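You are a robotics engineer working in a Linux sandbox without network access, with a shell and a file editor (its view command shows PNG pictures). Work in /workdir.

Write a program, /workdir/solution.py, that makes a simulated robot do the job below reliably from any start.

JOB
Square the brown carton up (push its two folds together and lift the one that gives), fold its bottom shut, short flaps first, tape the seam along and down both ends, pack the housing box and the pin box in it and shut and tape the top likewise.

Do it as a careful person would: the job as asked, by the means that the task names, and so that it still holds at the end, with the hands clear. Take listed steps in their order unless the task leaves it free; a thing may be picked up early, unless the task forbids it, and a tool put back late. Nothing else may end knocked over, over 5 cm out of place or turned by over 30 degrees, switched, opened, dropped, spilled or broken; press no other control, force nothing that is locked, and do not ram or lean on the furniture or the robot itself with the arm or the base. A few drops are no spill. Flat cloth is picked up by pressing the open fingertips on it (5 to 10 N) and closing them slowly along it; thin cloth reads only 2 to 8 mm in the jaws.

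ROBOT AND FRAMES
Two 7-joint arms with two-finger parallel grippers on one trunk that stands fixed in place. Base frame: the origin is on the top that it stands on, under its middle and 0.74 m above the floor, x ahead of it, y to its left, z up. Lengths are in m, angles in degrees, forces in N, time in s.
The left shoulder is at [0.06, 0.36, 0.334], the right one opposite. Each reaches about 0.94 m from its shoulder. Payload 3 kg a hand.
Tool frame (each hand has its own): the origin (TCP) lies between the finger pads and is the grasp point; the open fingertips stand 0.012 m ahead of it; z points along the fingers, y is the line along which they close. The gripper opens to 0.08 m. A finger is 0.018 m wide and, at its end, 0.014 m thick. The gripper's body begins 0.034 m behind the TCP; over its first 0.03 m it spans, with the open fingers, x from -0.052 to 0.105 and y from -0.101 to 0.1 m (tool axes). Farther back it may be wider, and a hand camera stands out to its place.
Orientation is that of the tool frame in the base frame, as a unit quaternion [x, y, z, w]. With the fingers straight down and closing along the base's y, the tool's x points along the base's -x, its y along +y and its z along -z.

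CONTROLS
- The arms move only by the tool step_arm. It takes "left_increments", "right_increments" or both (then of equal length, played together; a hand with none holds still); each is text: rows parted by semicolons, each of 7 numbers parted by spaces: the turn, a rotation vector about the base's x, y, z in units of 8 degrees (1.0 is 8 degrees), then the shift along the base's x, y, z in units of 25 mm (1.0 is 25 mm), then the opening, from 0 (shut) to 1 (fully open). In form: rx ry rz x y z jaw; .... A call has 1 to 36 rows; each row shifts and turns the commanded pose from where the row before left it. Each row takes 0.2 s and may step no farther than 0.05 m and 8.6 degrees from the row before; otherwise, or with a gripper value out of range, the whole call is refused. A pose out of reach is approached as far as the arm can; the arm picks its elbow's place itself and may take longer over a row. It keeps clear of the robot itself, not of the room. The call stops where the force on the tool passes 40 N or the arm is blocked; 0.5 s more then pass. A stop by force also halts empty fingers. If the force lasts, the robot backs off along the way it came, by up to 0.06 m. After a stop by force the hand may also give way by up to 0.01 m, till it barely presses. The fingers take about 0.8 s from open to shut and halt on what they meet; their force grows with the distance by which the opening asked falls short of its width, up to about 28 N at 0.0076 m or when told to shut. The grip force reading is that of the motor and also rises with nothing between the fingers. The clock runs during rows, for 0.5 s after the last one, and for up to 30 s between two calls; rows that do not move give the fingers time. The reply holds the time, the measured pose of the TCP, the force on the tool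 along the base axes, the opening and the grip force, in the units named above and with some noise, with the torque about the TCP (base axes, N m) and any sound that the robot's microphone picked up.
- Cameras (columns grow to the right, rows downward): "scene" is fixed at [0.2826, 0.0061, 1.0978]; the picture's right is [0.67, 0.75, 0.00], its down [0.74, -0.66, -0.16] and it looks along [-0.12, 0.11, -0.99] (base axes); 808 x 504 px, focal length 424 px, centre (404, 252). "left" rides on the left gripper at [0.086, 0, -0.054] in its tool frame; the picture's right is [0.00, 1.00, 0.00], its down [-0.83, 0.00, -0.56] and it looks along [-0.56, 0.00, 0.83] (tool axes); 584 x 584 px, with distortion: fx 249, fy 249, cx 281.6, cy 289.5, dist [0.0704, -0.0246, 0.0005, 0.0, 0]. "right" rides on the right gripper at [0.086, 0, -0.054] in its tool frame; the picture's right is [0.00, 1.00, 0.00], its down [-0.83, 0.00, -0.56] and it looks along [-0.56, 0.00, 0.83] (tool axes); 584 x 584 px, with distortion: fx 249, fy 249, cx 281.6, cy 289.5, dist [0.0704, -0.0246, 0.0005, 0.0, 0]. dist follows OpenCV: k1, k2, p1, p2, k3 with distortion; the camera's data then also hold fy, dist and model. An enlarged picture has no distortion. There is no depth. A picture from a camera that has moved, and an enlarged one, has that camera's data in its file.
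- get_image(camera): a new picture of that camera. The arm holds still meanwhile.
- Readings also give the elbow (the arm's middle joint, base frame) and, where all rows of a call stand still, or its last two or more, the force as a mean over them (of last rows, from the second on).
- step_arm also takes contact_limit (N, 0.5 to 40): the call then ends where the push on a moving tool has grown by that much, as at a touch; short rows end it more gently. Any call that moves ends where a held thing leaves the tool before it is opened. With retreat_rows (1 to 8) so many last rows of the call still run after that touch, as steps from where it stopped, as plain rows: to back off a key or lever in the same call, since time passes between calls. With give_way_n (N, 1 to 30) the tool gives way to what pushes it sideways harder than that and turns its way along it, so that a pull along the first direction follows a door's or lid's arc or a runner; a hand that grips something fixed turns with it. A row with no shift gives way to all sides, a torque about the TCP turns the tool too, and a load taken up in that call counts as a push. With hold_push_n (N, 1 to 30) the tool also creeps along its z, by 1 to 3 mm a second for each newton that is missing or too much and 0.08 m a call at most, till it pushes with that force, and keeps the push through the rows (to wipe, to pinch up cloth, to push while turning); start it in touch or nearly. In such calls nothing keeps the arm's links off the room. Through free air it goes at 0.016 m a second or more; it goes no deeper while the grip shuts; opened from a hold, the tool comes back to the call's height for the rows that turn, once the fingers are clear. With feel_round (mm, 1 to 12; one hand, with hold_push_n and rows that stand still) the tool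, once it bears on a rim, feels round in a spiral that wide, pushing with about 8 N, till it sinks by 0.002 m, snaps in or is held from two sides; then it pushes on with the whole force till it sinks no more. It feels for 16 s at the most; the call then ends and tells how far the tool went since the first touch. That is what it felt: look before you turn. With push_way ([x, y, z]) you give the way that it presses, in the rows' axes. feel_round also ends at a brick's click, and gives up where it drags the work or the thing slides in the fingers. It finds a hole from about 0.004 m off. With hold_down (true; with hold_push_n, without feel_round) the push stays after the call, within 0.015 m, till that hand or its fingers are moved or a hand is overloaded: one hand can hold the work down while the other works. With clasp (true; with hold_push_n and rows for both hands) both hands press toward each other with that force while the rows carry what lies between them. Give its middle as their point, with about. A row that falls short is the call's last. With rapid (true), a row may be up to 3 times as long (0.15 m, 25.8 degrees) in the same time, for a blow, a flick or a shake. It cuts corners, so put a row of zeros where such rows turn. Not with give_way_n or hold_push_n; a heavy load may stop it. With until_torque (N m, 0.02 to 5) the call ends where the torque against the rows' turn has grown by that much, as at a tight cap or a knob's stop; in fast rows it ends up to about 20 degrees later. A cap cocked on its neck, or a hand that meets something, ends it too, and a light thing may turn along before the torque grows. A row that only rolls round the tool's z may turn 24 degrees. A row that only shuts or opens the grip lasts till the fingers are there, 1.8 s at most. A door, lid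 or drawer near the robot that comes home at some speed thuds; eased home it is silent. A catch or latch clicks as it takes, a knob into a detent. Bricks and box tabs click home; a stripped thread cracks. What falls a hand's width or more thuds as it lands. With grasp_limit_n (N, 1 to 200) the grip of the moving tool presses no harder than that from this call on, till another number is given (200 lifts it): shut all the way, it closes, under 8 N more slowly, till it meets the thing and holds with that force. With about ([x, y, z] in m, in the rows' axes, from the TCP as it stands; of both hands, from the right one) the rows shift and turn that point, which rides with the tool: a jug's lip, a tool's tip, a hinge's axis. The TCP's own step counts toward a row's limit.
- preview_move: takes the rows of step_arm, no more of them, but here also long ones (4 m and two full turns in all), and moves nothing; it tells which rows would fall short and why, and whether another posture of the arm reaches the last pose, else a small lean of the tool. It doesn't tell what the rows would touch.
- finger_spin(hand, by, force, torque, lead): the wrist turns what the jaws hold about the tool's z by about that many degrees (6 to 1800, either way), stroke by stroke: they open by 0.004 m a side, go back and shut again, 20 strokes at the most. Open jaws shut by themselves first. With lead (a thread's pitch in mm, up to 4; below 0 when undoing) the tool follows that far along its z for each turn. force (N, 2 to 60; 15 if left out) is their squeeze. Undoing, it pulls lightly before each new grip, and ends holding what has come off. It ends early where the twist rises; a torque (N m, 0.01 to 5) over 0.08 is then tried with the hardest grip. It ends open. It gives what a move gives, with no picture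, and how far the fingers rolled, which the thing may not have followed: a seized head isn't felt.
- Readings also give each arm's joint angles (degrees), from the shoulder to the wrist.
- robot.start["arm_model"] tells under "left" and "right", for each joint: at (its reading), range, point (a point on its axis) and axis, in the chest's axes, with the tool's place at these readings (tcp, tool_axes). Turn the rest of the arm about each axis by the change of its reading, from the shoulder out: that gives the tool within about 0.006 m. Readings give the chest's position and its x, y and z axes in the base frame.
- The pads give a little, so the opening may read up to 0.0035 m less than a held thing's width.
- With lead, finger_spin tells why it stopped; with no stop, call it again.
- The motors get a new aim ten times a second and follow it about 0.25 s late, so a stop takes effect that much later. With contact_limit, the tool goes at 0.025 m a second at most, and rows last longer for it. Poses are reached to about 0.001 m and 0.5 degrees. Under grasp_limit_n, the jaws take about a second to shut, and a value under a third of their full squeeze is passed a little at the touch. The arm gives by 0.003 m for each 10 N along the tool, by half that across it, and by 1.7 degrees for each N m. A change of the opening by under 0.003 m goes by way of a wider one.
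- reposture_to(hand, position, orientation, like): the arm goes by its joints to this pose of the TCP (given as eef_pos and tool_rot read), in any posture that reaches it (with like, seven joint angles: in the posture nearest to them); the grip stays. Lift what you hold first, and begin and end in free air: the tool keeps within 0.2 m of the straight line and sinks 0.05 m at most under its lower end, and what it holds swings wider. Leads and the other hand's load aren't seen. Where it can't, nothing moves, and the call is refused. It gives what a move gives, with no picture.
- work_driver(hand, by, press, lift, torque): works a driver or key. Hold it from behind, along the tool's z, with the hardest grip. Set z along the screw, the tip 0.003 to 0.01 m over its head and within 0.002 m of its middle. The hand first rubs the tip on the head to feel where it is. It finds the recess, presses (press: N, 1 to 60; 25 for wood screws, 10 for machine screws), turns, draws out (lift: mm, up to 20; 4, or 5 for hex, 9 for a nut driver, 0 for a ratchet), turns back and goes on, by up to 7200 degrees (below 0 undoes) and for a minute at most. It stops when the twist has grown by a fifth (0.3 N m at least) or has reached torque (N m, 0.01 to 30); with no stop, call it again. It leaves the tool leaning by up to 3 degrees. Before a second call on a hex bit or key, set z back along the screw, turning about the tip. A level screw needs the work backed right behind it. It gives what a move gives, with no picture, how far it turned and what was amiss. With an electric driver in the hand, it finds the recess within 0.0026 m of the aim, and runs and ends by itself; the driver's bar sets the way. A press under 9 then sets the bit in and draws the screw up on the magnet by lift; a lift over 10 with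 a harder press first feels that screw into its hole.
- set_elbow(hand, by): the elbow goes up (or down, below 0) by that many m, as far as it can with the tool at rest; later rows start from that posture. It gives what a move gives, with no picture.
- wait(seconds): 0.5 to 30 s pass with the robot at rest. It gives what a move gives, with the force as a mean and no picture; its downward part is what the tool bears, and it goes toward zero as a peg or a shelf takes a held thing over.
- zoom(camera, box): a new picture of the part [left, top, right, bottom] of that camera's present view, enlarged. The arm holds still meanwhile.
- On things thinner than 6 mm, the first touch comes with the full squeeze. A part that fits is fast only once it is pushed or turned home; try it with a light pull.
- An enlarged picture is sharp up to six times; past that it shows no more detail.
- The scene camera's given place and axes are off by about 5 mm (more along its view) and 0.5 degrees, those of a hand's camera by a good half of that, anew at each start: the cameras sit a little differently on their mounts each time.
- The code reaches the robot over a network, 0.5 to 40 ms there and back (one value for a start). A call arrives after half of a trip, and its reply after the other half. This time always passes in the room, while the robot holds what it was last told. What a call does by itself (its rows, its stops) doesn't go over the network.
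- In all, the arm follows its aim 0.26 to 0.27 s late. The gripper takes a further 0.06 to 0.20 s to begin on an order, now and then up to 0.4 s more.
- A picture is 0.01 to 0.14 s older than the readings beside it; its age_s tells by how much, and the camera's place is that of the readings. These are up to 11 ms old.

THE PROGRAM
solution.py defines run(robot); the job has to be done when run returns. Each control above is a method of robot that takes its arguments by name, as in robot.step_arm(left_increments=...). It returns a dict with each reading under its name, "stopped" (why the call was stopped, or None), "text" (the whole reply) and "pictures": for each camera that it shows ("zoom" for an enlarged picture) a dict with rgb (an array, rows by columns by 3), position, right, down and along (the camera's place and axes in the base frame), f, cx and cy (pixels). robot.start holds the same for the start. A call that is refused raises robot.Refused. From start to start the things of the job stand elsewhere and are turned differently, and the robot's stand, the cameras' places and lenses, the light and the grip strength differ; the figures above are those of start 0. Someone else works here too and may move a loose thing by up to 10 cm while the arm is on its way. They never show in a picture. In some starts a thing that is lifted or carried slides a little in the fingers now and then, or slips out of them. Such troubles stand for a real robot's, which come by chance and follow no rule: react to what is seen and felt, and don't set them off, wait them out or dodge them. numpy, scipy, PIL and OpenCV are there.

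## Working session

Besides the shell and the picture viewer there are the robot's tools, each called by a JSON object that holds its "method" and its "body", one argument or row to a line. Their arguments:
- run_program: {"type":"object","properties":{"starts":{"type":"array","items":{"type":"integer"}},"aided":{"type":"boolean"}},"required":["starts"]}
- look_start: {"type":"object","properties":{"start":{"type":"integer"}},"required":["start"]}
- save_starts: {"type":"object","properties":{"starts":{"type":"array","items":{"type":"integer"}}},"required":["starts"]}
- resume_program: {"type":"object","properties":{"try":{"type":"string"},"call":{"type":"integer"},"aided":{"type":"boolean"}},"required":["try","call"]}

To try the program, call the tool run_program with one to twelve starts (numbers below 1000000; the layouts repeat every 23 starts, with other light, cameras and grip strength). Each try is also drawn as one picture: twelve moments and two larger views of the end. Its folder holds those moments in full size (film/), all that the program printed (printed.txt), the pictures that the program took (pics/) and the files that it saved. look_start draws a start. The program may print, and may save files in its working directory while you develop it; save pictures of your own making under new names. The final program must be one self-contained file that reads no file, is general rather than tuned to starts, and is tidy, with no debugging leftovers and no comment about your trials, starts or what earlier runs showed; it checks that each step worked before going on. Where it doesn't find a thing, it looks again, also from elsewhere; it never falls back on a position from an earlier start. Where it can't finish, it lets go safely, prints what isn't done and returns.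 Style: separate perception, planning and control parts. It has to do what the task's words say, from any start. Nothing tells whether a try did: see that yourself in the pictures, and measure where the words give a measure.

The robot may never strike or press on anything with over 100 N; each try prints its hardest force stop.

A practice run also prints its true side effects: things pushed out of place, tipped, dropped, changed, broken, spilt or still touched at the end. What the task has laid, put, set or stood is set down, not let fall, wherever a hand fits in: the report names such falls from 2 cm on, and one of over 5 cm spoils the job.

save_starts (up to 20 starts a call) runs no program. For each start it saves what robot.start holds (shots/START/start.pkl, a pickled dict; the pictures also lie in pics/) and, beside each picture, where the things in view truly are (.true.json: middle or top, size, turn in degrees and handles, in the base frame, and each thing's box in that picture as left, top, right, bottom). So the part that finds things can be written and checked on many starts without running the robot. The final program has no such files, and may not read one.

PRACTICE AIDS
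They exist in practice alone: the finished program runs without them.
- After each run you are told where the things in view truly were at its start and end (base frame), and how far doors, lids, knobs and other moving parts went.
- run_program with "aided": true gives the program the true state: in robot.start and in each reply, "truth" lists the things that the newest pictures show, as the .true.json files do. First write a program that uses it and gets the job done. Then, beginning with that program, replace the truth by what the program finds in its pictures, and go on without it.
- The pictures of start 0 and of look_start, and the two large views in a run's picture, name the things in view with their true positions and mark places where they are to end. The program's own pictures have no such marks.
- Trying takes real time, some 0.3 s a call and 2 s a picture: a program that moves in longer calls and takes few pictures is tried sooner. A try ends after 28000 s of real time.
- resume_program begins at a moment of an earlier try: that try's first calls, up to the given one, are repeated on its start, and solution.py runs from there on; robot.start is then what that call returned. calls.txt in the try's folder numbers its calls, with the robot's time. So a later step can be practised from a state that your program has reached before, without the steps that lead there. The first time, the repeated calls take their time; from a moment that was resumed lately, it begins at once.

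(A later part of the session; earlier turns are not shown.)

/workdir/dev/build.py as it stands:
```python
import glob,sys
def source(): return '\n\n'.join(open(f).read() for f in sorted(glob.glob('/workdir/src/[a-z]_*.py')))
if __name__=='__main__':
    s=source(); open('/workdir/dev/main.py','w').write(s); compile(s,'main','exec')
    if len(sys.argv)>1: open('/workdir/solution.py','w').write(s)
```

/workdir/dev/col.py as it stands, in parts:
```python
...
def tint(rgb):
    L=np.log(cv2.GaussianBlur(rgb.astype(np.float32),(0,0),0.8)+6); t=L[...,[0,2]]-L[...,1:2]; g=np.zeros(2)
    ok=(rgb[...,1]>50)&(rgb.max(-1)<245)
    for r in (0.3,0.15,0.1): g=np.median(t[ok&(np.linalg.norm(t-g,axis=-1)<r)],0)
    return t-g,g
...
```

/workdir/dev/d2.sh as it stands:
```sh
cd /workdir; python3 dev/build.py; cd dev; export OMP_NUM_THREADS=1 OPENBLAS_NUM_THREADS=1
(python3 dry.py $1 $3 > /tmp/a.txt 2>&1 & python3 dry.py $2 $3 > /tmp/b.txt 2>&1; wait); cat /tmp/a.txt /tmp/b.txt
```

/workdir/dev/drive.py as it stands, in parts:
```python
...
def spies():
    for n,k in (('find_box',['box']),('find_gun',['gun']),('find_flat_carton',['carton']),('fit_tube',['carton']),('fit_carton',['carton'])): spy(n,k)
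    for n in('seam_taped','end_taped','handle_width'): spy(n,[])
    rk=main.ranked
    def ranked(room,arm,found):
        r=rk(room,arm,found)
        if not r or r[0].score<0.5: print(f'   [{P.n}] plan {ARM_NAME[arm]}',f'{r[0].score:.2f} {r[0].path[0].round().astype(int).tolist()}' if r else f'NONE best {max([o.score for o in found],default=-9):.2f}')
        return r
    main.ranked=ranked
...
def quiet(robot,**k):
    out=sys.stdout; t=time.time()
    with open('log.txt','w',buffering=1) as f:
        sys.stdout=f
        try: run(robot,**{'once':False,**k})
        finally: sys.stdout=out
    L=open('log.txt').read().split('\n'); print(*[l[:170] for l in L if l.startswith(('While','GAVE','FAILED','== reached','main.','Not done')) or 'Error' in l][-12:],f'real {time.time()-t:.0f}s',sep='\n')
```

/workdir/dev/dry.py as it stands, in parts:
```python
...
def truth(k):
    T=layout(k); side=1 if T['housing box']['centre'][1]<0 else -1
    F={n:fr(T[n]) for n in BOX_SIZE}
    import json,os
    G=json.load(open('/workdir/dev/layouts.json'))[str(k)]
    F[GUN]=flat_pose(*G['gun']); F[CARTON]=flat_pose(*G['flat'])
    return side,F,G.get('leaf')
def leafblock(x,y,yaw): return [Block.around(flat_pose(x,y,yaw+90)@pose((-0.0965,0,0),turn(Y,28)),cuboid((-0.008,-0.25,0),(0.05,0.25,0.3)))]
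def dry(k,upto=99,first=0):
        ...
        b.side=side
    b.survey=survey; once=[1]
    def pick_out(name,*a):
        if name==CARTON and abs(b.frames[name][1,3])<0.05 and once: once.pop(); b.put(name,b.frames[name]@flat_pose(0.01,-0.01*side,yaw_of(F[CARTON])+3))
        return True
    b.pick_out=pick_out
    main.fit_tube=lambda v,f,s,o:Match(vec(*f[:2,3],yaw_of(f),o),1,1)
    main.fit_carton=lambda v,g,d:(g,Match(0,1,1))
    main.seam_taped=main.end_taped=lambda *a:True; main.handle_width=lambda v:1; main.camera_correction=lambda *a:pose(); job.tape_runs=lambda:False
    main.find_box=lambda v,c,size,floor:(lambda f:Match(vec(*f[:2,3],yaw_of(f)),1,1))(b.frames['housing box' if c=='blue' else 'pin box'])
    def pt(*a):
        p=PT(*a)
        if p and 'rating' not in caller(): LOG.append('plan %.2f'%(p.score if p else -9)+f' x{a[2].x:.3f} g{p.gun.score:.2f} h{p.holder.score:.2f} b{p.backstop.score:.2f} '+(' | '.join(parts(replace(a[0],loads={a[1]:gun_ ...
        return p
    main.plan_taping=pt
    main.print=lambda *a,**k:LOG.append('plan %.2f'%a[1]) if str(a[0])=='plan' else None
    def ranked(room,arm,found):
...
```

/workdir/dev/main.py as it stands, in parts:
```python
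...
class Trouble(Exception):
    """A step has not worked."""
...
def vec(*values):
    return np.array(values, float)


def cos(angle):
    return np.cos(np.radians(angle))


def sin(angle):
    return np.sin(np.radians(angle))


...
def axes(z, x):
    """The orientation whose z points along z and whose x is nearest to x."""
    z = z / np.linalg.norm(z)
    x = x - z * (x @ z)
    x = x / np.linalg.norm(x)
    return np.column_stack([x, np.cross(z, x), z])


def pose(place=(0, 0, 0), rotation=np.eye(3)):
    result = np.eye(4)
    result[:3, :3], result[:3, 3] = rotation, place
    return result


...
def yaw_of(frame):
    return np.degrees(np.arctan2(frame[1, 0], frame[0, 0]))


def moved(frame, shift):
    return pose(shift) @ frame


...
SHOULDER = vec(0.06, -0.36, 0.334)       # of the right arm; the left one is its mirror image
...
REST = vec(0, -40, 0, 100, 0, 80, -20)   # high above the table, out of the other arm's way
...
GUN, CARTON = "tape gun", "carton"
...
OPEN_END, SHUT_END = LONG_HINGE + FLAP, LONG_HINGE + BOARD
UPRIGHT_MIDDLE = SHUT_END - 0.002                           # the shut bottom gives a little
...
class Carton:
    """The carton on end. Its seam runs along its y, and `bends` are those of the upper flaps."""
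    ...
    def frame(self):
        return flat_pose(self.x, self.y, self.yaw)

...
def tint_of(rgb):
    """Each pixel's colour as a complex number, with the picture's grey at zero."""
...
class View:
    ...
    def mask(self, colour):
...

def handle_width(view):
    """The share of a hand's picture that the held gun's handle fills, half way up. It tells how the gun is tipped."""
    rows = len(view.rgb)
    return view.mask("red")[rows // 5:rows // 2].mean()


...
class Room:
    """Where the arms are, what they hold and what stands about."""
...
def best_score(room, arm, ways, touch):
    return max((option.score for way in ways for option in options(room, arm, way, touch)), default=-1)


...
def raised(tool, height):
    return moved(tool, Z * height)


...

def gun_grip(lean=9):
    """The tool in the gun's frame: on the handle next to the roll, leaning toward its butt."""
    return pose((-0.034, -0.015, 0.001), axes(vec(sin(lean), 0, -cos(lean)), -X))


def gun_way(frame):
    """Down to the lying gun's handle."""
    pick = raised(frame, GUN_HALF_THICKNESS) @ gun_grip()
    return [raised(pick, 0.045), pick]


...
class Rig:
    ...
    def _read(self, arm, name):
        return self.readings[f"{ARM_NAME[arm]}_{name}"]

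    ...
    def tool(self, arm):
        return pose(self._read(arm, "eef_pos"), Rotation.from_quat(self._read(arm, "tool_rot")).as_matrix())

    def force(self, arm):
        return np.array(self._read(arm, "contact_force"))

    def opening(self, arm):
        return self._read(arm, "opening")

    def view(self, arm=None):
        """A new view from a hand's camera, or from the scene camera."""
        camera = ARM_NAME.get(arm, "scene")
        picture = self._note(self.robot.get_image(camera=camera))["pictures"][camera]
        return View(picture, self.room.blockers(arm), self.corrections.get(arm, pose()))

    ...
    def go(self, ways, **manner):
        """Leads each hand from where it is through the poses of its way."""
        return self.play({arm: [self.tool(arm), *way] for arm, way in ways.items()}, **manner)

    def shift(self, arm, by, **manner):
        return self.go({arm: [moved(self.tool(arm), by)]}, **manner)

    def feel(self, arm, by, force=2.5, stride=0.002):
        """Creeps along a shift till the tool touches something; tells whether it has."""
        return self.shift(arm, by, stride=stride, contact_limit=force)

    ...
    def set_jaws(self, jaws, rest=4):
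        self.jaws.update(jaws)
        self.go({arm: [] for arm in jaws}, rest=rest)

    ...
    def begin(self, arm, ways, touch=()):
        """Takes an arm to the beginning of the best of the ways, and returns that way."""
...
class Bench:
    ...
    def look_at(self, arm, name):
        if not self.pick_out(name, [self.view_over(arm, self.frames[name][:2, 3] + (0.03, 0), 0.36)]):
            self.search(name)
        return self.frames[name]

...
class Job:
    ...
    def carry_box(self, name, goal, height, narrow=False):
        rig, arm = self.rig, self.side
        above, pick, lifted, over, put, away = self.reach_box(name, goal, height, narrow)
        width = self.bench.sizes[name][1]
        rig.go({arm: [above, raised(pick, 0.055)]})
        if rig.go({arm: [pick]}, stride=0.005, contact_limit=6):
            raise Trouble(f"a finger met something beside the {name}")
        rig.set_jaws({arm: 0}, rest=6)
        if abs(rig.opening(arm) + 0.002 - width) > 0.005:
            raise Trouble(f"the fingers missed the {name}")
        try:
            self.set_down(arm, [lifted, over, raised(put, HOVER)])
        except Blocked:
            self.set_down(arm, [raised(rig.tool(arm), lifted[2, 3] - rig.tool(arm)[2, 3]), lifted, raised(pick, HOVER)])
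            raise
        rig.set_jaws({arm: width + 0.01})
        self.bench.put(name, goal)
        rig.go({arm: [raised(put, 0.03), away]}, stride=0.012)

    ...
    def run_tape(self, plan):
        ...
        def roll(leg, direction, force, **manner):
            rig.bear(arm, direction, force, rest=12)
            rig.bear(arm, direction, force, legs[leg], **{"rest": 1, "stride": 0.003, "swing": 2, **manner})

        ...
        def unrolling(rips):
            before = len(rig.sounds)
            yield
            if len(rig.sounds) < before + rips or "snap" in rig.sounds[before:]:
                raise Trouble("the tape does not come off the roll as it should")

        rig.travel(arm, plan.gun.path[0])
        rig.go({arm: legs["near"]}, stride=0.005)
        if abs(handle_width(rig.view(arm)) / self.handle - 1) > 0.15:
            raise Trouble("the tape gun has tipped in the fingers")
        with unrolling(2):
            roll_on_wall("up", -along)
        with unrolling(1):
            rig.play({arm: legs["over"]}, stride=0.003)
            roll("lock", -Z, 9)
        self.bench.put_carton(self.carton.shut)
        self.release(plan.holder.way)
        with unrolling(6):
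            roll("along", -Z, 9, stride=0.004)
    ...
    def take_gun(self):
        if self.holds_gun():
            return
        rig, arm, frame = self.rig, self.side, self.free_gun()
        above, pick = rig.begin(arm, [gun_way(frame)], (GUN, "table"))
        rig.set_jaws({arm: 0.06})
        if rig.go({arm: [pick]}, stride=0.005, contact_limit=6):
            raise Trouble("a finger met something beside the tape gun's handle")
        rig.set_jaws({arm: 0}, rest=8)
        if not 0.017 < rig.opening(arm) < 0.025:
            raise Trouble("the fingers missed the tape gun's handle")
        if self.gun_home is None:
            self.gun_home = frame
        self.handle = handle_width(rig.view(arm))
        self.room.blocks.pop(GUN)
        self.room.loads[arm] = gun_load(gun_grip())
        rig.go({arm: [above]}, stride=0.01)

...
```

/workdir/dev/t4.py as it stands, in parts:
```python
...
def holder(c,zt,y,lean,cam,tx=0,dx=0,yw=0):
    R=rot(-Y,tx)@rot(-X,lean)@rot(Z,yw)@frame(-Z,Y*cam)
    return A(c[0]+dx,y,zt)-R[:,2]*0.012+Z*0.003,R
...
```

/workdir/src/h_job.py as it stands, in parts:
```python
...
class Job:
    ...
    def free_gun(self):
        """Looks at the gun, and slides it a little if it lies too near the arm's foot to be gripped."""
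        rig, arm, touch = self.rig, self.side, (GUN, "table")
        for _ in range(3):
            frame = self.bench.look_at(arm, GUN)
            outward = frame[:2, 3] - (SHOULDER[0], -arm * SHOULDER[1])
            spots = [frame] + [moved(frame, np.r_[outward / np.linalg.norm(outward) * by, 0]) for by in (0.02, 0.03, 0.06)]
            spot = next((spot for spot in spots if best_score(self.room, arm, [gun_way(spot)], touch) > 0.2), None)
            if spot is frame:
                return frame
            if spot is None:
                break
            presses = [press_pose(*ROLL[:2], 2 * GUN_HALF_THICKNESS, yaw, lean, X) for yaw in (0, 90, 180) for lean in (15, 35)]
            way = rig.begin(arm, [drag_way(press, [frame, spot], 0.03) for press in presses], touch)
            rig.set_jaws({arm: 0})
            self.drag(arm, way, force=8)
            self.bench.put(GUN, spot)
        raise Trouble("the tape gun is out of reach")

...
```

```bash
cd /workdir/dev; export OMP_NUM_THREADS=1 OPENBLAS_NUM_THREADS=1; cat > /tmp/scan.py <<'E'
import sys; sys.path.insert(0,'/workdir/dev')
from dry import *
def grip(lean,depth): return pose((-0.034,-0.015,depth),axes(vec(sin(lean),0,-cos(lean)),-X))
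cases=[(9,0.001),(13,-0.008),(15,-0.005),(18,0)]
for k in map(int,sys.argv[1].split(',')):
    side,F,lf=truth(k); room=Room({1:REST,-1:REST})
    if lf: room.blocks['leaflet']=leafblock(*lf)
    for middle in (OPEN_END,UPRIGHT_MIDDLE):
        for c in cases:
            best=(-1,)
            spots=[(x,y,0) for x in (0.2,0.188) for y in (0.024,0.04)]
            for tier in (spots,[(x,0.024,b) for x in (0.18,0.172) for b in (-3,0,3)]):
                if best[0]>0.3: break
                for x,y,b in tier:
                    p=PT(room,side,Carton(x,y*side,side-2+b,middle),grip(*c))
                    if p: best=max(best,(round(p.score,2),x,y,b,f'{p.gun.score:.2f}/{p.holder.score:.2f}/{p.backstop.score:.2f}'))
            print(k,middle,c,best,flush=True)
E
cat > /tmp/scan2.py <<'E'
import sys; sys.path.insert(0,'/workdir/dev')
from dry import *
def grip(lean,depth): return pose((-0.034,-0.015,depth),axes(vec(sin(lean),0,-cos(lean)),-X))
for k in range(23):
    side,F,lf=truth(k); room=Room({1:REST,-1:REST}); row=[]
    if lf: room.blocks['leaflet']=leafblock(*lf)
    for c in [(9,0.001),(13,-0.008),(15,-0.005),(18,0)]:
        main.gun_grip=lambda:grip(*c); frame=F[GUN]
        outward = frame[:2, 3] - (SHOULDER[0], -side * SHOULDER[1])
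        row.append('/'.join('%.2f'%best_score(room,side,[gun_way(moved(frame,np.r_[outward/np.linalg.norm(outward)*by,0]))],(GUN,'table')) for by in (0,0.02,0.04)))
    print(k,*row,sep='   ')
E
(python3 /tmp/scan.py 1,13 > /tmp/a.txt 2>&1 & (python3 /tmp/scan2.py; python3 /tmp/scan.py 15,4) > /tmp/b.txt 2>&1; wait); cat /tmp/a.txt /tmp/b.txt
```

```text
1 0.1365 (9, 0.001) (np.float64(0.56), 0.188, 0.04, 0, '0.52/1.00/0.71')
1 0.1365 (13, -0.008) (np.float64(0.47), 0.188, 0.04, 0, '0.61/1.00/0.43')
1 0.1365 (15, -0.005) (np.float64(0.38), 0.188, 0.04, 0, '0.62/1.00/0.35')
1 0.1365 (18, 0) (np.float64(0.46), 0.18, 0.024, 3, '0.43/1.00/0.59')
1 0.052500000000000005 (9, 0.001) (np.float64(0.78), 0.2, 0.04, 0, '0.96/1.00/0.74')
1 0.052500000000000005 (13, -0.008) (np.float64(0.72), 0.188, 0.024, 0, '0.70/1.00/0.68')
1 0.052500000000000005 (15, -0.005) (np.float64(0.69), 0.188, 0.024, 0, '0.74/1.00/0.65')
1 0.052500000000000005 (18, 0) (np.float64(0.63), 0.188, 0.04, 0, '0.59/1.00/0.68')
13 0.1365 (9, 0.001) (np.float64(0.66), 0.2, 0.04, 0, '0.62/0.75/1.00')
13 0.1365 (13, -0.008) (np.float64(0.62), 0.188, 0.04, 0, '0.65/0.59/1.00')
13 0.1365 (15, -0.005) (np.float64(0.62), 0.188, 0.04, 0, '0.61/0.59/1.00')
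13 0.1365 (18, 0) (np.float64(0.55), 0.188, 0.04, 0, '0.52/0.53/1.00')
13 0.052500000000000005 (9, 0.001) (np.float64(0.34), 0.18, 0.024, -3, '0.32/0.41/0.66')
13 0.052500000000000005 (13, -0.008) (np.float64(0.38), 0.188, 0.024, 0, '0.35/0.42/0.69')
13 0.052500000000000005 (15, -0.005) (np.float64(0.44), 0.188, 0.024, 0, '0.41/0.42/0.69')
13 0.052500000000000005 (18, 0) (np.float64(0.46), 0.188, 0.04, 0, '0.47/0.43/0.78')
0   0.63/0.52/0.63   0.55/0.52/0.72   0.45/0.55/0.75   0.38/0.59/0.78
1   0.55/0.73/0.66   0.58/0.69/0.58   0.65/0.58/0.50   0.51/0.40/0.33
2   0.87/0.81/0.67   0.93/0.85/0.73   0.92/0.82/0.68   0.79/0.75/0.63
3   0.48/0.68/0.81   0.17/0.68/0.81   -0.16/0.47/0.80   -1.00/0.12/0.72
4   0.97/0.96/0.89   1.18/1.21/1.09   1.20/1.22/1.10   1.14/1.22/1.11
5   1.01/1.08/0.95   1.03/1.08/1.18   1.13/1.11/1.14   1.02/1.24/1.31
6   0.55/0.73/0.66   0.58/0.69/0.58   0.65/0.58/0.50   0.51/0.40/0.33
7   0.55/0.73/0.66   0.58/0.69/0.58   0.65/0.58/0.50   0.51/0.40/0.33
8   0.55/0.73/0.66   0.58/0.69/0.58   0.65/0.58/0.50   0.51/0.40/0.33
9   0.87/0.81/0.67   0.93/0.85/0.73   0.92/0.82/0.68   0.79/0.75/0.63
10   0.84/0.77/0.64   0.88/0.82/0.69   0.83/0.79/0.66   0.76/0.64/0.63
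11   -0.05/0.61/1.07   -0.16/0.49/1.03   -0.16/0.48/1.03   -0.16/0.48/0.97
12   0.83/1.04/1.25   0.88/1.09/1.29   0.88/1.09/1.29   0.89/1.10/1.30
13   -1.00/0.22/0.88   -1.00/0.16/0.79   -1.00/0.18/0.81   -1.00/0.22/0.84
14   0.87/0.81/0.67   0.93/0.85/0.73   0.92/0.82/0.68   0.79/0.75/0.63
15   0.54/0.75/0.94   0.28/0.73/0.91   0.04/0.63/0.81   -1.00/0.37/0.80
16   0.63/0.52/0.63   0.55/0.52/0.72   0.45/0.55/0.75   0.38/0.59/0.78
17   0.55/0.73/0.66   0.58/0.69/0.58   0.65/0.58/0.50   0.51/0.40/0.33
18   0.55/0.73/0.66   0.58/0.69/0.58   0.65/0.58/0.50   0.51/0.40/0.33
19   0.63/0.52/0.63   0.55/0.52/0.72   0.45/0.55/0.75   0.38/0.59/0.78
20   0.55/0.73/0.66   0.58/0.69/0.58   0.65/0.58/0.50   0.51/0.40/0.33
21   0.87/0.81/0.67   0.93/0.85/0.73   0.92/0.82/0.68   0.79/0.75/0.63
22   0.55/0.73/0.66   0.58/0.69/0.58   0.65/0.58/0.50   0.51/0.40/0.33
15 0.1365 (9, 0.001) (np.float64(0.63), 0.2, 0.04, 0, '0.60/0.60/1.00')
15 0.1365 (13, -0.008) (np.float64(0.62), 0.188, 0.04, 0, '0.65/0.59/1.00')
15 0.1365 (15, -0.005) (np.float64(0.62), 0.188, 0.04, 0, '0.61/0.59/1.00')
15 0.1365 (18, 0) (np.float64(0.55), 0.188, 0.04, 0, '0.52/0.53/1.00')
15 0.052500000000000005 (9, 0.001) (np.float64(0.34), 0.18, 0.024, 3, '0.32/0.40/0.61')
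15 0.052500000000000005 (13, -0.008) (np.float64(0.45), 0.188, 0.024, 0, '0.51/0.42/0.69')
15 0.052500000000000005 (15, -0.005) (np.float64(0.52), 0.188, 0.04, 0, '0.57/0.49/0.78')
15 0.052500000000000005 (18, 0) (np.float64(0.46), 0.188, 0.04, 0, '0.55/0.43/0.78')
4 0.1365 (9, 0.001) (np.float64(0.66), 0.2, 0.04, 0, '0.62/0.75/1.00')
4 0.1365 (13, -0.008) (np.float64(0.62), 0.188, 0.04, 0, '0.65/0.59/1.00')
4 0.1365 (15, -0.005) (np.float64(0.62), 0.188, 0.04, 0, '0.61/0.59/1.00')
4 0.1365 (18, 0) (np.float64(0.55), 0.188, 0.04, 0, '0.52/0.53/1.00')
4 0.052500000000000005 (9, 0.001) (np.float64(0.53), 0.188, 0.04, 0, '0.74/0.49/0.78')
4 0.052500000000000005 (13, -0.008) (np.float64(0.52), 0.188, 0.04, 0, '0.49/0.49/0.78')
4 0.052500000000000005 (15, -0.005) (np.float64(0.52), 0.188, 0.04, 0, '0.57/0.49/0.78')
4 0.052500000000000005 (18, 0) (np.float64(0.46), 0.188, 0.04, 0, '0.55/0.43/0.78')
```

```bash
cd /workdir; cat > solution.py <<'E'
import sys; sys.path.insert(0,'/workdir/dev'); import drive,main
import numpy as np
from main import *
def run(robot):
    def extra(job,P):
        rig,arm=job.rig,job.side
        def show(tag):
            v=rig.view(arm); t=[t for t in P.truth if 'gun' in t['name']]
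            if not t: rig.view(); t=[t for t in P.truth if 'gun' in t['name']]
            t=t[0]
            print('GUN',tag,'hw %.3f'%v.mask('red')[116:292].mean(),'o',rig.opening(arm),rig._read(arm,'grasp_force'),'T %.2f'%np.linalg.norm(rig._read(arm,'wrist_torque')),rig.force(arm)[2],t['centre'],t['tilt'],t['handles'],rig.tool(arm)[:3,3].round(4))
        for lean,limit in [(13,16),(13,11),(15,16),(15,11),(18,11)]:
            main.gun_grip=lambda: pose((-0.034,-0.015,0.003),axes(vec(sin(lean),0,-cos(lean)),-X))
            rig.go({arm:[]},rest=1,grasp_limit_n=limit)
            frame=job.bench.look_at(arm,GUN)
            above,pick=rig.begin(arm,[gun_way(frame)],(GUN,'table')); rig.set_jaws({arm:0.06})
            rig.go({arm:[pick]},stride=0.005,contact_limit=6); print('GUN touch',rig.feel(arm,-Z*0.02,force=3,stride=0.001)); show(f'{lean} {limit} touch')
            rig.set_jaws({arm:0},rest=10); show('shut')
            rig.shift(arm,Z*0.045,stride=0.01); show('lifted'); rig.shift(arm,Z*0.06,stride=0.03); show('high'); rig.shift(arm,-Z*0.09,stride=0.02)
            rig.feel(arm,-Z*0.03); show('down'); rig.set_jaws({arm:0.06},rest=6); rig.shift(arm,Z*0.06)
    drive.quiet(robot,verbose=True,until=1,extra=extra)
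E
```

```text
(no output)
```

{"method": "run_program", "body": {
  "starts": [25],
  "aided": true
}}

```text
start 25: the program ran to its end; ended at 246 s after 158 calls; force stops 0; side effects: none; picture: runs/088_start25/film.png
truly, at the start (base frame, m): housing box middle [0.092, 0.176, 0.015], turned 35.0 degrees; brown carton inside top [0.09, -0.165, 0.089], turned -90.0 degrees; pin box middle [0.215, 0.147, 0.02], turned -77.0 degrees; leaflet middle [0.529, -0.25, 0.133], turned -90.0 degrees; brown carton back top flap middle [0.229, -0.335, 0.012], turned to 0.0 degrees (shut 90.0, open 0.0); brown carton back wall middle [0.135, -0.335, 0.012], turned to 178.0 degrees (shut 90.0, open 0.0); red tape gun middle [0.164, -0.586, 0.029], turned 10.0 degrees; brown carton front top flap middle [0.229, -0.165, 0.002], turned to 0.0 degrees (shut 90.0, open 0.0); brown carton left top flap middle [0.225, -0.13, 0.009], turned to 0.0 degrees (shut 90.0, open 0.0); brown carton back bottom flap middle [0.041, -0.335, 0.012], turned to 0.0 degrees (shut 90.0, open 0.0); brown carton left wall middle [0.135, -0.13, 0.009], turned to 2.0 degrees (shut 90.0, open 0.0)
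truly, at the end (base frame, m): brown carton middle [0.135, -0.165, 0.002], turned -90.0 degrees; housing box middle [0.092, 0.176, 0.015], turned 35.0 degrees; brown carton inside top [0.09, -0.165, 0.089], turned -90.0 degrees; pin box middle [0.215, 0.147, 0.02], turned -77.0 degrees; red tape gun middle [0.161, -0.575, 0.029], turned 14.0 degrees; brown carton right wall middle [0.135, -0.37, 0.005], turned to 2.0 degrees (shut 90.0, open 0.0); brown carton right bottom flap middle [0.045, -0.37, 0.005], turned to -0.0 degrees (shut 90.0, open 0.0); brown carton right top flap middle [0.225, -0.37, 0.005], turned to -0.0 degrees (shut 90.0, open 0.0); brown carton back wall middle [0.135, -0.335, 0.012], turned to 178.0 degrees (shut 90.0, open 0.0); brown carton back bottom flap middle [0.041, -0.335, 0.012], turned to 0.0 degrees (shut 90.0, open 0.0); brown carton back top flap middle [0.229, -0.335, 0.012], turned to 0.0 degrees (shut 90.0, open 0.0)
truly, parts that move: brown carton back top flap turns from 90 (shut) to 0 (open) degrees: 0 at the start, 0 to 0 on the way, 0 at the end; brown carton back wall turns from 90 (shut) to 0 (open) degrees: 178 at the start, 178 to 178 on the way, 178 at the end; brown carton front top flap turns from 90 (shut) to 0 (open) degrees: 0 at the start, 0 to 0 on the way, 0 at the end; brown carton left top flap turns from 90 (shut) to 0 (open) degrees: 0 at the start, 0 to 0 on the way, 0 at the end; brown carton back bottom flap turns from 90 (shut) to 0 (open) degrees: 0 at the start, 0 to 0 on the way, 0 at the end; brown carton left wall turns from 90 (shut) to 0 (open) degrees: 2 at the start, 2 to 2 on the way, 2 at the end; brown carton left bottom flap turns from 90 (shut) to 0 (open) degrees: 0 at the start, 0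 to 0 on the way, 0 at the end; brown carton front bottom flap turns from 90 (shut) to 0 (open) degrees: 0 at the start, 0 to 0 on the way, 0 at the end
== reached 1 call 35 t 60
real 176s
```

```bash
cd /workdir; for d in runs/088_*; do echo $d; sed -n '/reached 1/,$p' $d/log.txt | grep -E "GUN|FAIL|Error|held|Block" | cut -c1-220; done
```

```text
runs/088_start25
GUN touch True
GUN 13 16 touch hw 0.618 o 0.0597 0.1 T 0.06 -0.4 [0.164, -0.586, 0.029] 0 [[0.075, -0.619, 0.029]] [ 0.1312 -0.6085  0.0199]
GUN shut hw 0.618 o 0.0221 13.4 T 0.23 0.0 [0.164, -0.585, 0.029] 0 [[0.075, -0.619, 0.029]] [ 0.1314 -0.6087  0.0197]
GUN lifted hw 0.614 o 0.0221 13.6 T 0.24 -4.3 [0.163, -0.584, 0.073] 0 [[0.074, -0.618, 0.074]] [ 0.1311 -0.6073  0.064 ]
GUN high hw 0.615 o 0.0221 12.4 T 0.24 -4.2 [0.162, -0.583, 0.133] 0 [[0.074, -0.618, 0.132]] [ 0.1304 -0.6066  0.1233]
GUN down hw 0.618 o 0.0221 13.7 T 0.27 -1.7 [0.163, -0.584, 0.029] 0 [[0.075, -0.618, 0.029]] [ 0.1314 -0.6077  0.0195]
GUN touch True
GUN 13 11 touch hw 0.621 o 0.0601 0.0 T 0.07 0.9 [0.164, -0.584, 0.029] 0 [[0.075, -0.618, 0.029]] [ 0.1327 -0.6059  0.0195]
GUN shut hw 0.619 o 0.0219 12.5 T 0.09 0.0 [0.163, -0.582, 0.029] 0 [[0.075, -0.617, 0.029]] [ 0.1325 -0.6058  0.0193]
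GUN lifted hw 0.615 o 0.0219 12.9 T 0.20 -3.4 [0.163, -0.581, 0.073] 0 [[0.075, -0.617, 0.074]] [ 0.1325 -0.6054  0.0638]
GUN high hw 0.615 o 0.0219 12.2 T 0.24 -4.0 [0.164, -0.58, 0.134] 0 [[0.076, -0.616, 0.134]] [ 0.1338 -0.6037  0.1238]
GUN down hw 0.620 o 0.0219 12.1 T 0.23 -2.6 [0.163, -0.583, 0.029] 0 [[0.074, -0.619, 0.029]] [ 0.1324 -0.6064  0.0191]
GUN touch True
GUN 15 16 touch hw 0.619 o 0.0599 0.1 T 0.04 -0.2 [0.163, -0.582, 0.029] 0 [[0.075, -0.617, 0.029]] [ 0.1326 -0.6034  0.0234]
GUN shut hw 0.617 o 0.0219 13.0 T 0.24 0.0 [0.163, -0.579, 0.029] 0 [[0.075, -0.616, 0.029]] [ 0.1328 -0.603   0.0232]
GUN lifted hw 0.614 o 0.0219 13.5 T 0.21 -4.8 [0.163, -0.579, 0.074] 0 [[0.075, -0.616, 0.074]] [ 0.1333 -0.6032  0.0683]
GUN high hw 0.614 o 0.0219 13.3 T 0.26 -4.1 [0.161, -0.579, 0.135] 0 [[0.074, -0.617, 0.136]] [ 0.1315 -0.6038  0.1294]
GUN down hw 0.618 o 0.0219 13.4 T 0.20 -4.6 [0.163, -0.58, 0.029] 0 [[0.075, -0.617, 0.029]] [ 0.1332 -0.6041  0.0234]
GUN touch True
GUN 15 11 touch hw 0.625 o 0.0602 0.0 T 0.00 -0.4 [0.163, -0.58, 0.029] 0 [[0.075, -0.617, 0.029]] [ 0.1333 -0.6018  0.0237]
GUN shut hw 0.615 o 0.022 12.6 T 0.11 0.5 [0.162, -0.578, 0.029] 0 [[0.075, -0.616, 0.029]] [ 0.133  -0.6025  0.0235]
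GUN lifted hw 0.611 o 0.0223 12.2 T 0.21 -4.7 [0.162, -0.578, 0.075] 0 [[0.075, -0.616, 0.075]] [ 0.1327 -0.6022  0.0693]
GUN high hw 0.612 o 0.0223 11.7 T 0.27 -3.5 [0.16, -0.577, 0.135] 0 [[0.073, -0.616, 0.135]] [ 0.1313 -0.6019  0.1295]
GUN down hw 0.617 o 0.0223 12.5 T 0.24 -3.6 [0.162, -0.577, 0.029] 0 [[0.075, -0.616, 0.029]] [ 0.1327 -0.602   0.0234]
GUN touch True
GUN 18 11 touch hw 0.618 o 0.0599 0.0 T 0.03 -0.8 [0.162, -0.577, 0.029] 0 [[0.075, -0.616, 0.029]] [ 0.1321 -0.6004  0.0288]
GUN shut hw 0.610 o 0.0219 13.1 T 0.09 0.4 [0.161, -0.575, 0.029] 0 [[0.074, -0.614, 0.029]] [ 0.132  -0.5995  0.0288]
GUN lifted hw 0.607 o 0.0219 13.0 T 0.25 -4.5 [0.161, -0.575, 0.073] 0 [[0.075, -0.614, 0.074]] [ 0.1322 -0.6     0.0732]
GUN high hw 0.607 o 0.0219 12.9 T 0.26 -3.7 [0.161, -0.577, 0.135] 0 [[0.074, -0.616, 0.135]] [ 0.1319 -0.6018  0.1349]
GUN down hw 0.612 o 0.0219 12.9 T 0.31 -4.4 [0.16, -0.575, 0.029] 0 [[0.074, -0.615, 0.029]] [ 0.1317 -0.6005  0.0288]
```

```bash
cd /workdir; ls runs/088_start25/pics | grep png | tr '\n' ' '; python3 dev/sheet.py 88_25 9,10,11,12,13,14 -c 3 -h 400
```

```text
000_left.png 000_right.png 000_scene.png 007_left.png 014_left.png 016_right.png 022_right.png 031_left.png 034_left.png 041_right.png 044_right.png 048_right.png 061_right.png 064_right.png 066_right.png 068_right.png 072_right.png 080_right.png 090_right.png 093_right.png 095_right.png 097_right.png 101_right.png 110_right.png 120_right.png 122_right.png 124_right.png 126_right.png 130_right.png 139_right.png 148_right.png 151_right.png 153_right.png 155_right.png 158_right.png 167_right.png 176_right.png 179_right.png 181_right.png 183_right.png 186_right.png ['/workdir/runs/088_start25'] 1
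```

View /workdir/view/a.png

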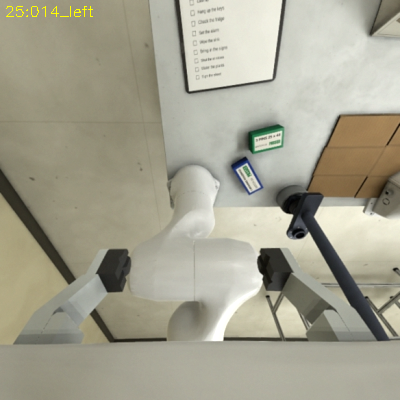

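```bash
cd /workdir; python3 dev/sheet.py 88_25 48,61,64,66,68,72 -c 3 -h 400
```

```text
['/workdir/runs/088_start25'] 6
```

View /workdir/view/a.png

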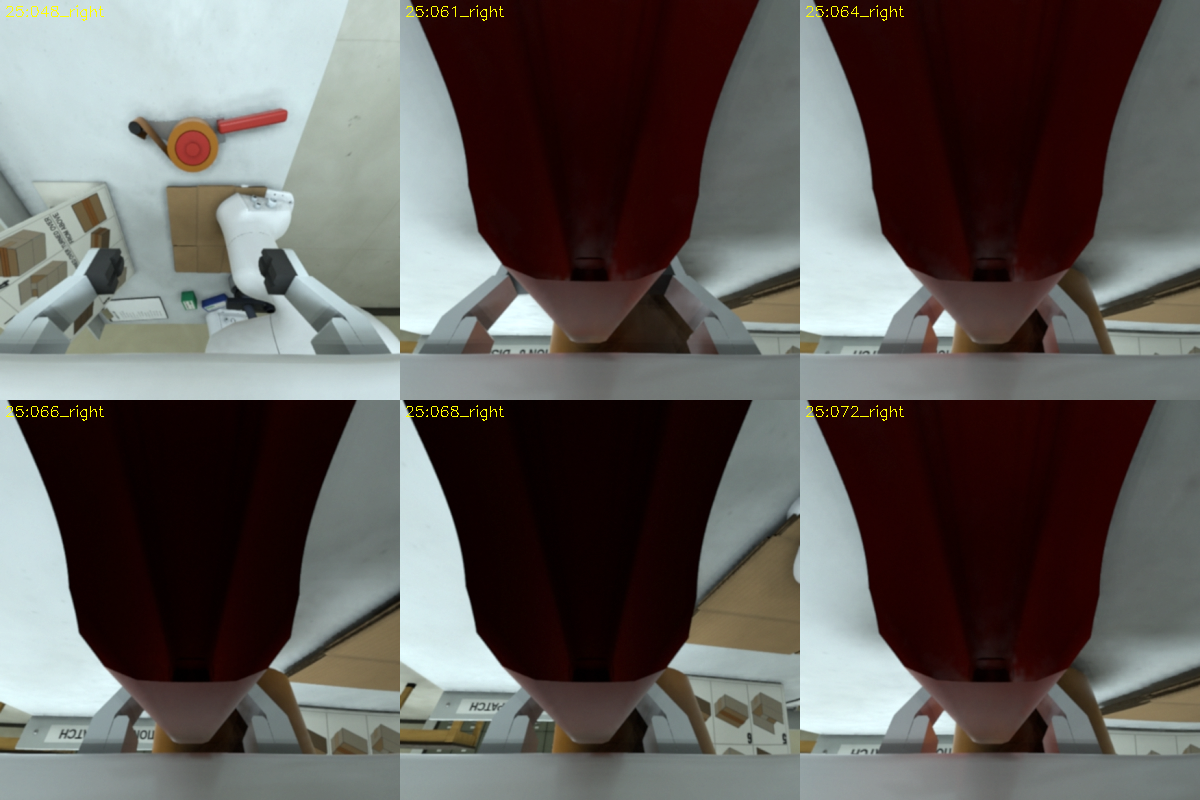

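```bash
cd /workdir/dev; python3 - <<'E'
from main import *
from PIL import Image
np.set_printoptions(linewidth=220,precision=2,suppress=True)
for n in (61,64,66,68,93,95,122,124,181):
    rgb=np.array(Image.open(f'../runs/088_start25/pics/{n:03d}_right.png').convert('RGB')); t=tint_of(rgb)[:,275:305].mean(1)
    r=np.arange(440,530,6); print(n,'hue',np.degrees(np.angle(t[r])).round().astype(int),'tint',np.abs(t[r]))
E
```

```text
61 hue [-11 -11 -11 -13 -13 -17 -20 -21 -24 -31 -40 -46 -42  -8 -15] tint [0.35 0.34 0.33 0.33 0.33 0.33 0.35 0.39 0.39 0.36 0.58 0.7  0.61 0.2  0.11]
64 hue [-11 -10 -11 -13 -13 -16 -18 -22 -24 -31 -35 -43 -38  -8 -12] tint [0.35 0.33 0.34 0.32 0.33 0.33 0.35 0.36 0.39 0.36 0.4  0.63 0.57 0.19 0.12]
66 hue [ -9  -8  -9  -9 -10 -12 -15 -17 -23 -30 -34 -46 -41 -19 -25] tint [0.3  0.28 0.27 0.26 0.27 0.25 0.25 0.25 0.24 0.25 0.34 0.57 0.57 0.26 0.12]
68 hue [ -9  -9 -10 -10 -11 -12 -13 -17 -25 -28 -34 -47 -44 -20 -25] tint [0.31 0.29 0.29 0.28 0.28 0.27 0.27 0.25 0.23 0.26 0.35 0.6  0.58 0.23 0.11]
93 hue [-10 -10 -10 -11 -14 -15 -16 -20 -23 -27 -34 -40 -36 -10 -13] tint [0.38 0.36 0.35 0.33 0.32 0.35 0.37 0.37 0.46 0.48 0.45 0.61 0.55 0.19 0.11]
95 hue [ -9  -8 -10  -9 -11 -12 -11 -14 -21 -27 -29 -42 -40 -20 -24] tint [0.3  0.28 0.26 0.25 0.25 0.25 0.26 0.25 0.24 0.24 0.3  0.56 0.56 0.25 0.11]
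122 hue [-12 -13 -13 -18 -18 -22 -25 -27 -42 -45 -44 -42 -40  -5 -12] tint [0.36 0.37 0.38 0.37 0.4  0.38 0.35 0.38 0.55 0.57 0.56 0.53 0.47 0.13 0.08]
124 hue [-11 -12 -12 -16 -17 -23 -30 -29 -50 -48 -50 -47 -44 -16 -20] tint [0.28 0.29 0.29 0.29 0.29 0.27 0.24 0.29 0.56 0.55 0.55 0.51 0.46 0.14 0.07]
181 hue [ -22  -24  -27  -31  -50  -53  -51  -51  -52 -119 -124 -126 -123  -17  -20] tint [0.28 0.28 0.26 0.32 0.6  0.61 0.56 0.52 0.5  0.55 0.63 0.67 0.55 0.1  0.06]
```

```bash
cd /workdir; cat > /tmp/e.py <<'E'
import sys; sys.path.insert(0,'/workdir/dev'); from ed import sub
sub('src/e_ways.py','''def gun_grip(lean=9):
    """The tool in the gun's frame: on the handle next to the roll, leaning toward its butt."""
    return pose((-0.034, -0.015, 0.001), axes(vec(sin(lean), 0, -cos(lean)), -X))
''','''def gun_grip(lean=13):
    """The tool in the gun's frame, next to the roll. The camera's mount lies on the handle, so the gun cannot tip."""
    return pose((-0.034, -0.015, -0.009), axes(vec(sin(lean), 0, -cos(lean)), -X))
''','return [raised(pick, 0.045), pick]','return [raised(pick, 0.052), pick]')
sub('src/c_see.py','''def handle_width(view):
    """The share of a hand's picture that the held gun's handle fills, half way up. It tells how the gun is tipped."""
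    rows = len(view.rgb)
    return view.mask("red")[rows // 5:rows // 2].mean()
''','''def handle_end(view):
    """Where the held gun's handle meets the brown roll, as a share of the picture's height. It shifts if the gun does."""
    rows, column = len(view.rgb), int(view.centre[0])
    blue = view.tint[int(0.72 * rows):int(0.885 * rows), column - 12:column + 12].imag.mean(1)
    return 0.72 + np.argmin(blue[6:] - blue[:-6]) / rows
''')
sub('src/h_job.py','''        if abs(handle_width(rig.view(arm)) / self.handle - 1) > 0.15:
            raise Trouble("the tape gun has tipped in the fingers")
''','''        if abs(handle_end(rig.view(arm)) - self.handle) > 0.028:
            raise Trouble("the tape gun has shifted in the fingers")
''','self.handle = handle_width(rig.view(arm))','self.handle = handle_end(rig.view(arm))',
'''        if rig.go({arm: [pick]}, stride=0.005, contact_limit=6):
            raise Trouble("a finger met something beside the tape gun's handle")
''','''        if rig.go({arm: [raised(pick, 0.005)]}, stride=0.005, contact_limit=6):
            raise Trouble("a finger met something beside the tape gun's handle")
        if not rig.feel(arm, -Z * 0.009, force=3, stride=0.001):
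            raise Trouble("the hand did not come down on the tape gun's handle")
''')
sub('dev/dry.py','main.handle_width','main.handle_end')
sub('dev/drive.py',"'handle_width'","'handle_end'")
E
python3 /tmp/e.py; python3 dev/build.py; cd dev; cat > /tmp/scan2.py <<'E'
import sys; sys.path.insert(0,'/workdir/dev')
from dry import *
for k in (13,11,3,15):
    side,F,lf=truth(k); room=Room({1:REST,-1:REST}); frame=F[GUN]
    if lf: room.blocks['leaflet']=leafblock(*lf)
    outward = frame[:2, 3] - (SHOULDER[0], -side * SHOULDER[1]); print(k,frame[:2,3],yaw_of(frame),np.degrees(np.arctan2(*outward[::-1])))
    for by in (0.015,0.025,0.035):
        print('  ',by,*['%d:%.2f'%(a,best_score(room,side,[gun_way(moved(frame,by*vec(cos(a),sin(a),0)))],(GUN,'table'))) for a in range(-120,31,15)])
E
python3 /tmp/scan2.py; python3 - <<'E'
from main import *
from PIL import Image
class V: pass
for n in (61,64,66,68,93,95,122,124,181):
    v=V(); v.rgb=np.array(Image.open(f'../runs/088_start25/pics/{n:03d}_right.png').convert('RGB')); v.tint=tint_of(v.rgb); v.centre=(288,290); print(n,round(handle_end(v),3),end='; ')
E
```

```text
13 [ 0.151 -0.52 ] 15.000000000000002 -60.37094559280718
   0.015 -120:-0.11 -105:-0.05 -90:-0.00 -75:0.01 -60:-0.01 -45:-0.05 -30:-0.13 -15:-0.22 0:-1.00 15:-1.00 30:-1.00
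   0.025 -120:0.14 -105:0.25 -90:0.31 -75:0.33 -60:0.31 -45:0.23 -30:0.12 -15:-0.03 0:-0.21 15:-1.00 30:-1.00
   0.035 -120:0.40 -105:0.55 -90:0.63 -75:0.66 -60:0.62 -45:0.53 -30:0.38 -15:0.18 0:-0.07 15:-1.00 30:-1.00
11 [ 0.194 -0.513] 13.000000000000002 -48.78757355055902
   0.015 -120:0.07 -105:0.17 -90:0.25 -75:0.30 -60:0.32 -45:0.31 -30:0.28 -15:0.21 0:0.12 15:0.01 30:-0.11
   0.025 -120:0.25 -105:0.41 -90:0.53 -75:0.61 -60:0.65 -45:0.63 -30:0.58 -15:0.47 0:0.33 15:0.16 30:-0.04
   0.035 -120:0.45 -105:0.66 -90:0.82 -75:0.93 -60:0.97 -45:0.96 -30:0.88 -15:0.74 0:0.55 15:0.32 30:0.05
3 [ 0.277 -0.457] 5.0 -24.084863370966847
   0.015 -120:0.39 -105:0.40 -90:0.49 -75:0.52 -60:0.56 -45:0.57 -30:0.55 -15:0.51 0:0.43 15:0.33 30:0.21
   0.025 -120:0.47 -105:0.54 -90:0.63 -75:0.68 -60:0.76 -45:0.77 -30:0.77 -15:0.74 0:0.68 15:0.56 30:0.35
   0.035 -120:0.51 -105:0.63 -90:0.77 -75:0.79 -60:0.79 -45:0.80 -30:0.81 -15:0.80 0:0.78 15:0.73 30:0.50
15 [ 0.246 -0.492] 3.0000000000000004 -35.36246188706905
   0.015 -120:0.55 -105:0.62 -90:0.62 -75:0.63 -60:0.64 -45:0.63 -30:0.63 -15:0.62 0:0.54 15:0.49 30:0.42
   0.025 -120:0.63 -105:0.65 -90:0.75 -75:0.78 -60:0.79 -45:0.79 -30:0.78 -15:0.71 0:0.63 15:0.54 30:0.42
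   0.035 -120:0.65 -105:0.79 -90:0.82 -75:0.81 -60:0.84 -45:0.84 -30:0.81 -15:0.80 0:0.77 15:0.62 30:0.37
61 0.852; 64 0.855; 66 0.855; 68 0.854; 93 0.855; 95 0.857; 122 0.826; 124 0.826; 181 0.785; 
```

```bash
cd /workdir; cat > /tmp/e.py <<'E'
import sys; sys.path.insert(0,'/workdir/dev'); from ed import sub
sub('src/h_job.py','''            outward = frame[:2, 3] - (SHOULDER[0], -arm * SHOULDER[1])
            spots = [frame] + [moved(frame, np.r_[outward / np.linalg.norm(outward) * by, 0]) for by in (0.02, 0.03, 0.06)]
            spot = next((spot for spot in spots if best_score(self.room, arm, [gun_way(spot)], touch) > 0.2), None)
            if spot is frame:
                return frame
            if spot is None:
''','''            if best_score(self.room, arm, [gun_way(frame)], touch) > 0.12:
                return frame
            outward = frame[:2, 3] - (SHOULDER[0], -arm * SHOULDER[1])
            spots = [moved(frame, np.r_[outward / np.linalg.norm(outward) * by, 0]) for by in (0.015, 0.022, 0.029, 0.04, 0.06, 0.09)]
            spot = next((spot for spot in spots if best_score(self.room, arm, [gun_way(spot)], touch) > 0.3), None)
            if spot is None:
''')
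E
python3 /tmp/e.py; sh dev/d2.sh 13 1 7; cat > solution.py <<'E'
import sys; sys.path.insert(0,'/workdir/dev'); import drive
def run(robot):
    drive.quiet(robot,verbose=True)
E
cp solution.py dev/wrapper.py
```

```text
== 13 side -1 25s
   plan 0.62 x0.188 g0.62 h0.59 b1.00 
   tape/take_gun/free_gun 0.21 jm:4.655 dex:0.064 base:0.006 tape gun:0.001
   tape/taped 0.14 jm:14.500 dex:0.139 other:0.004
== 1 side 1 27s
   plan 0.47 x0.188 g0.61 h1.00 b0.43 
   tape/taped 0.15 jm:16.500 dex:0.140 other:0.005
```

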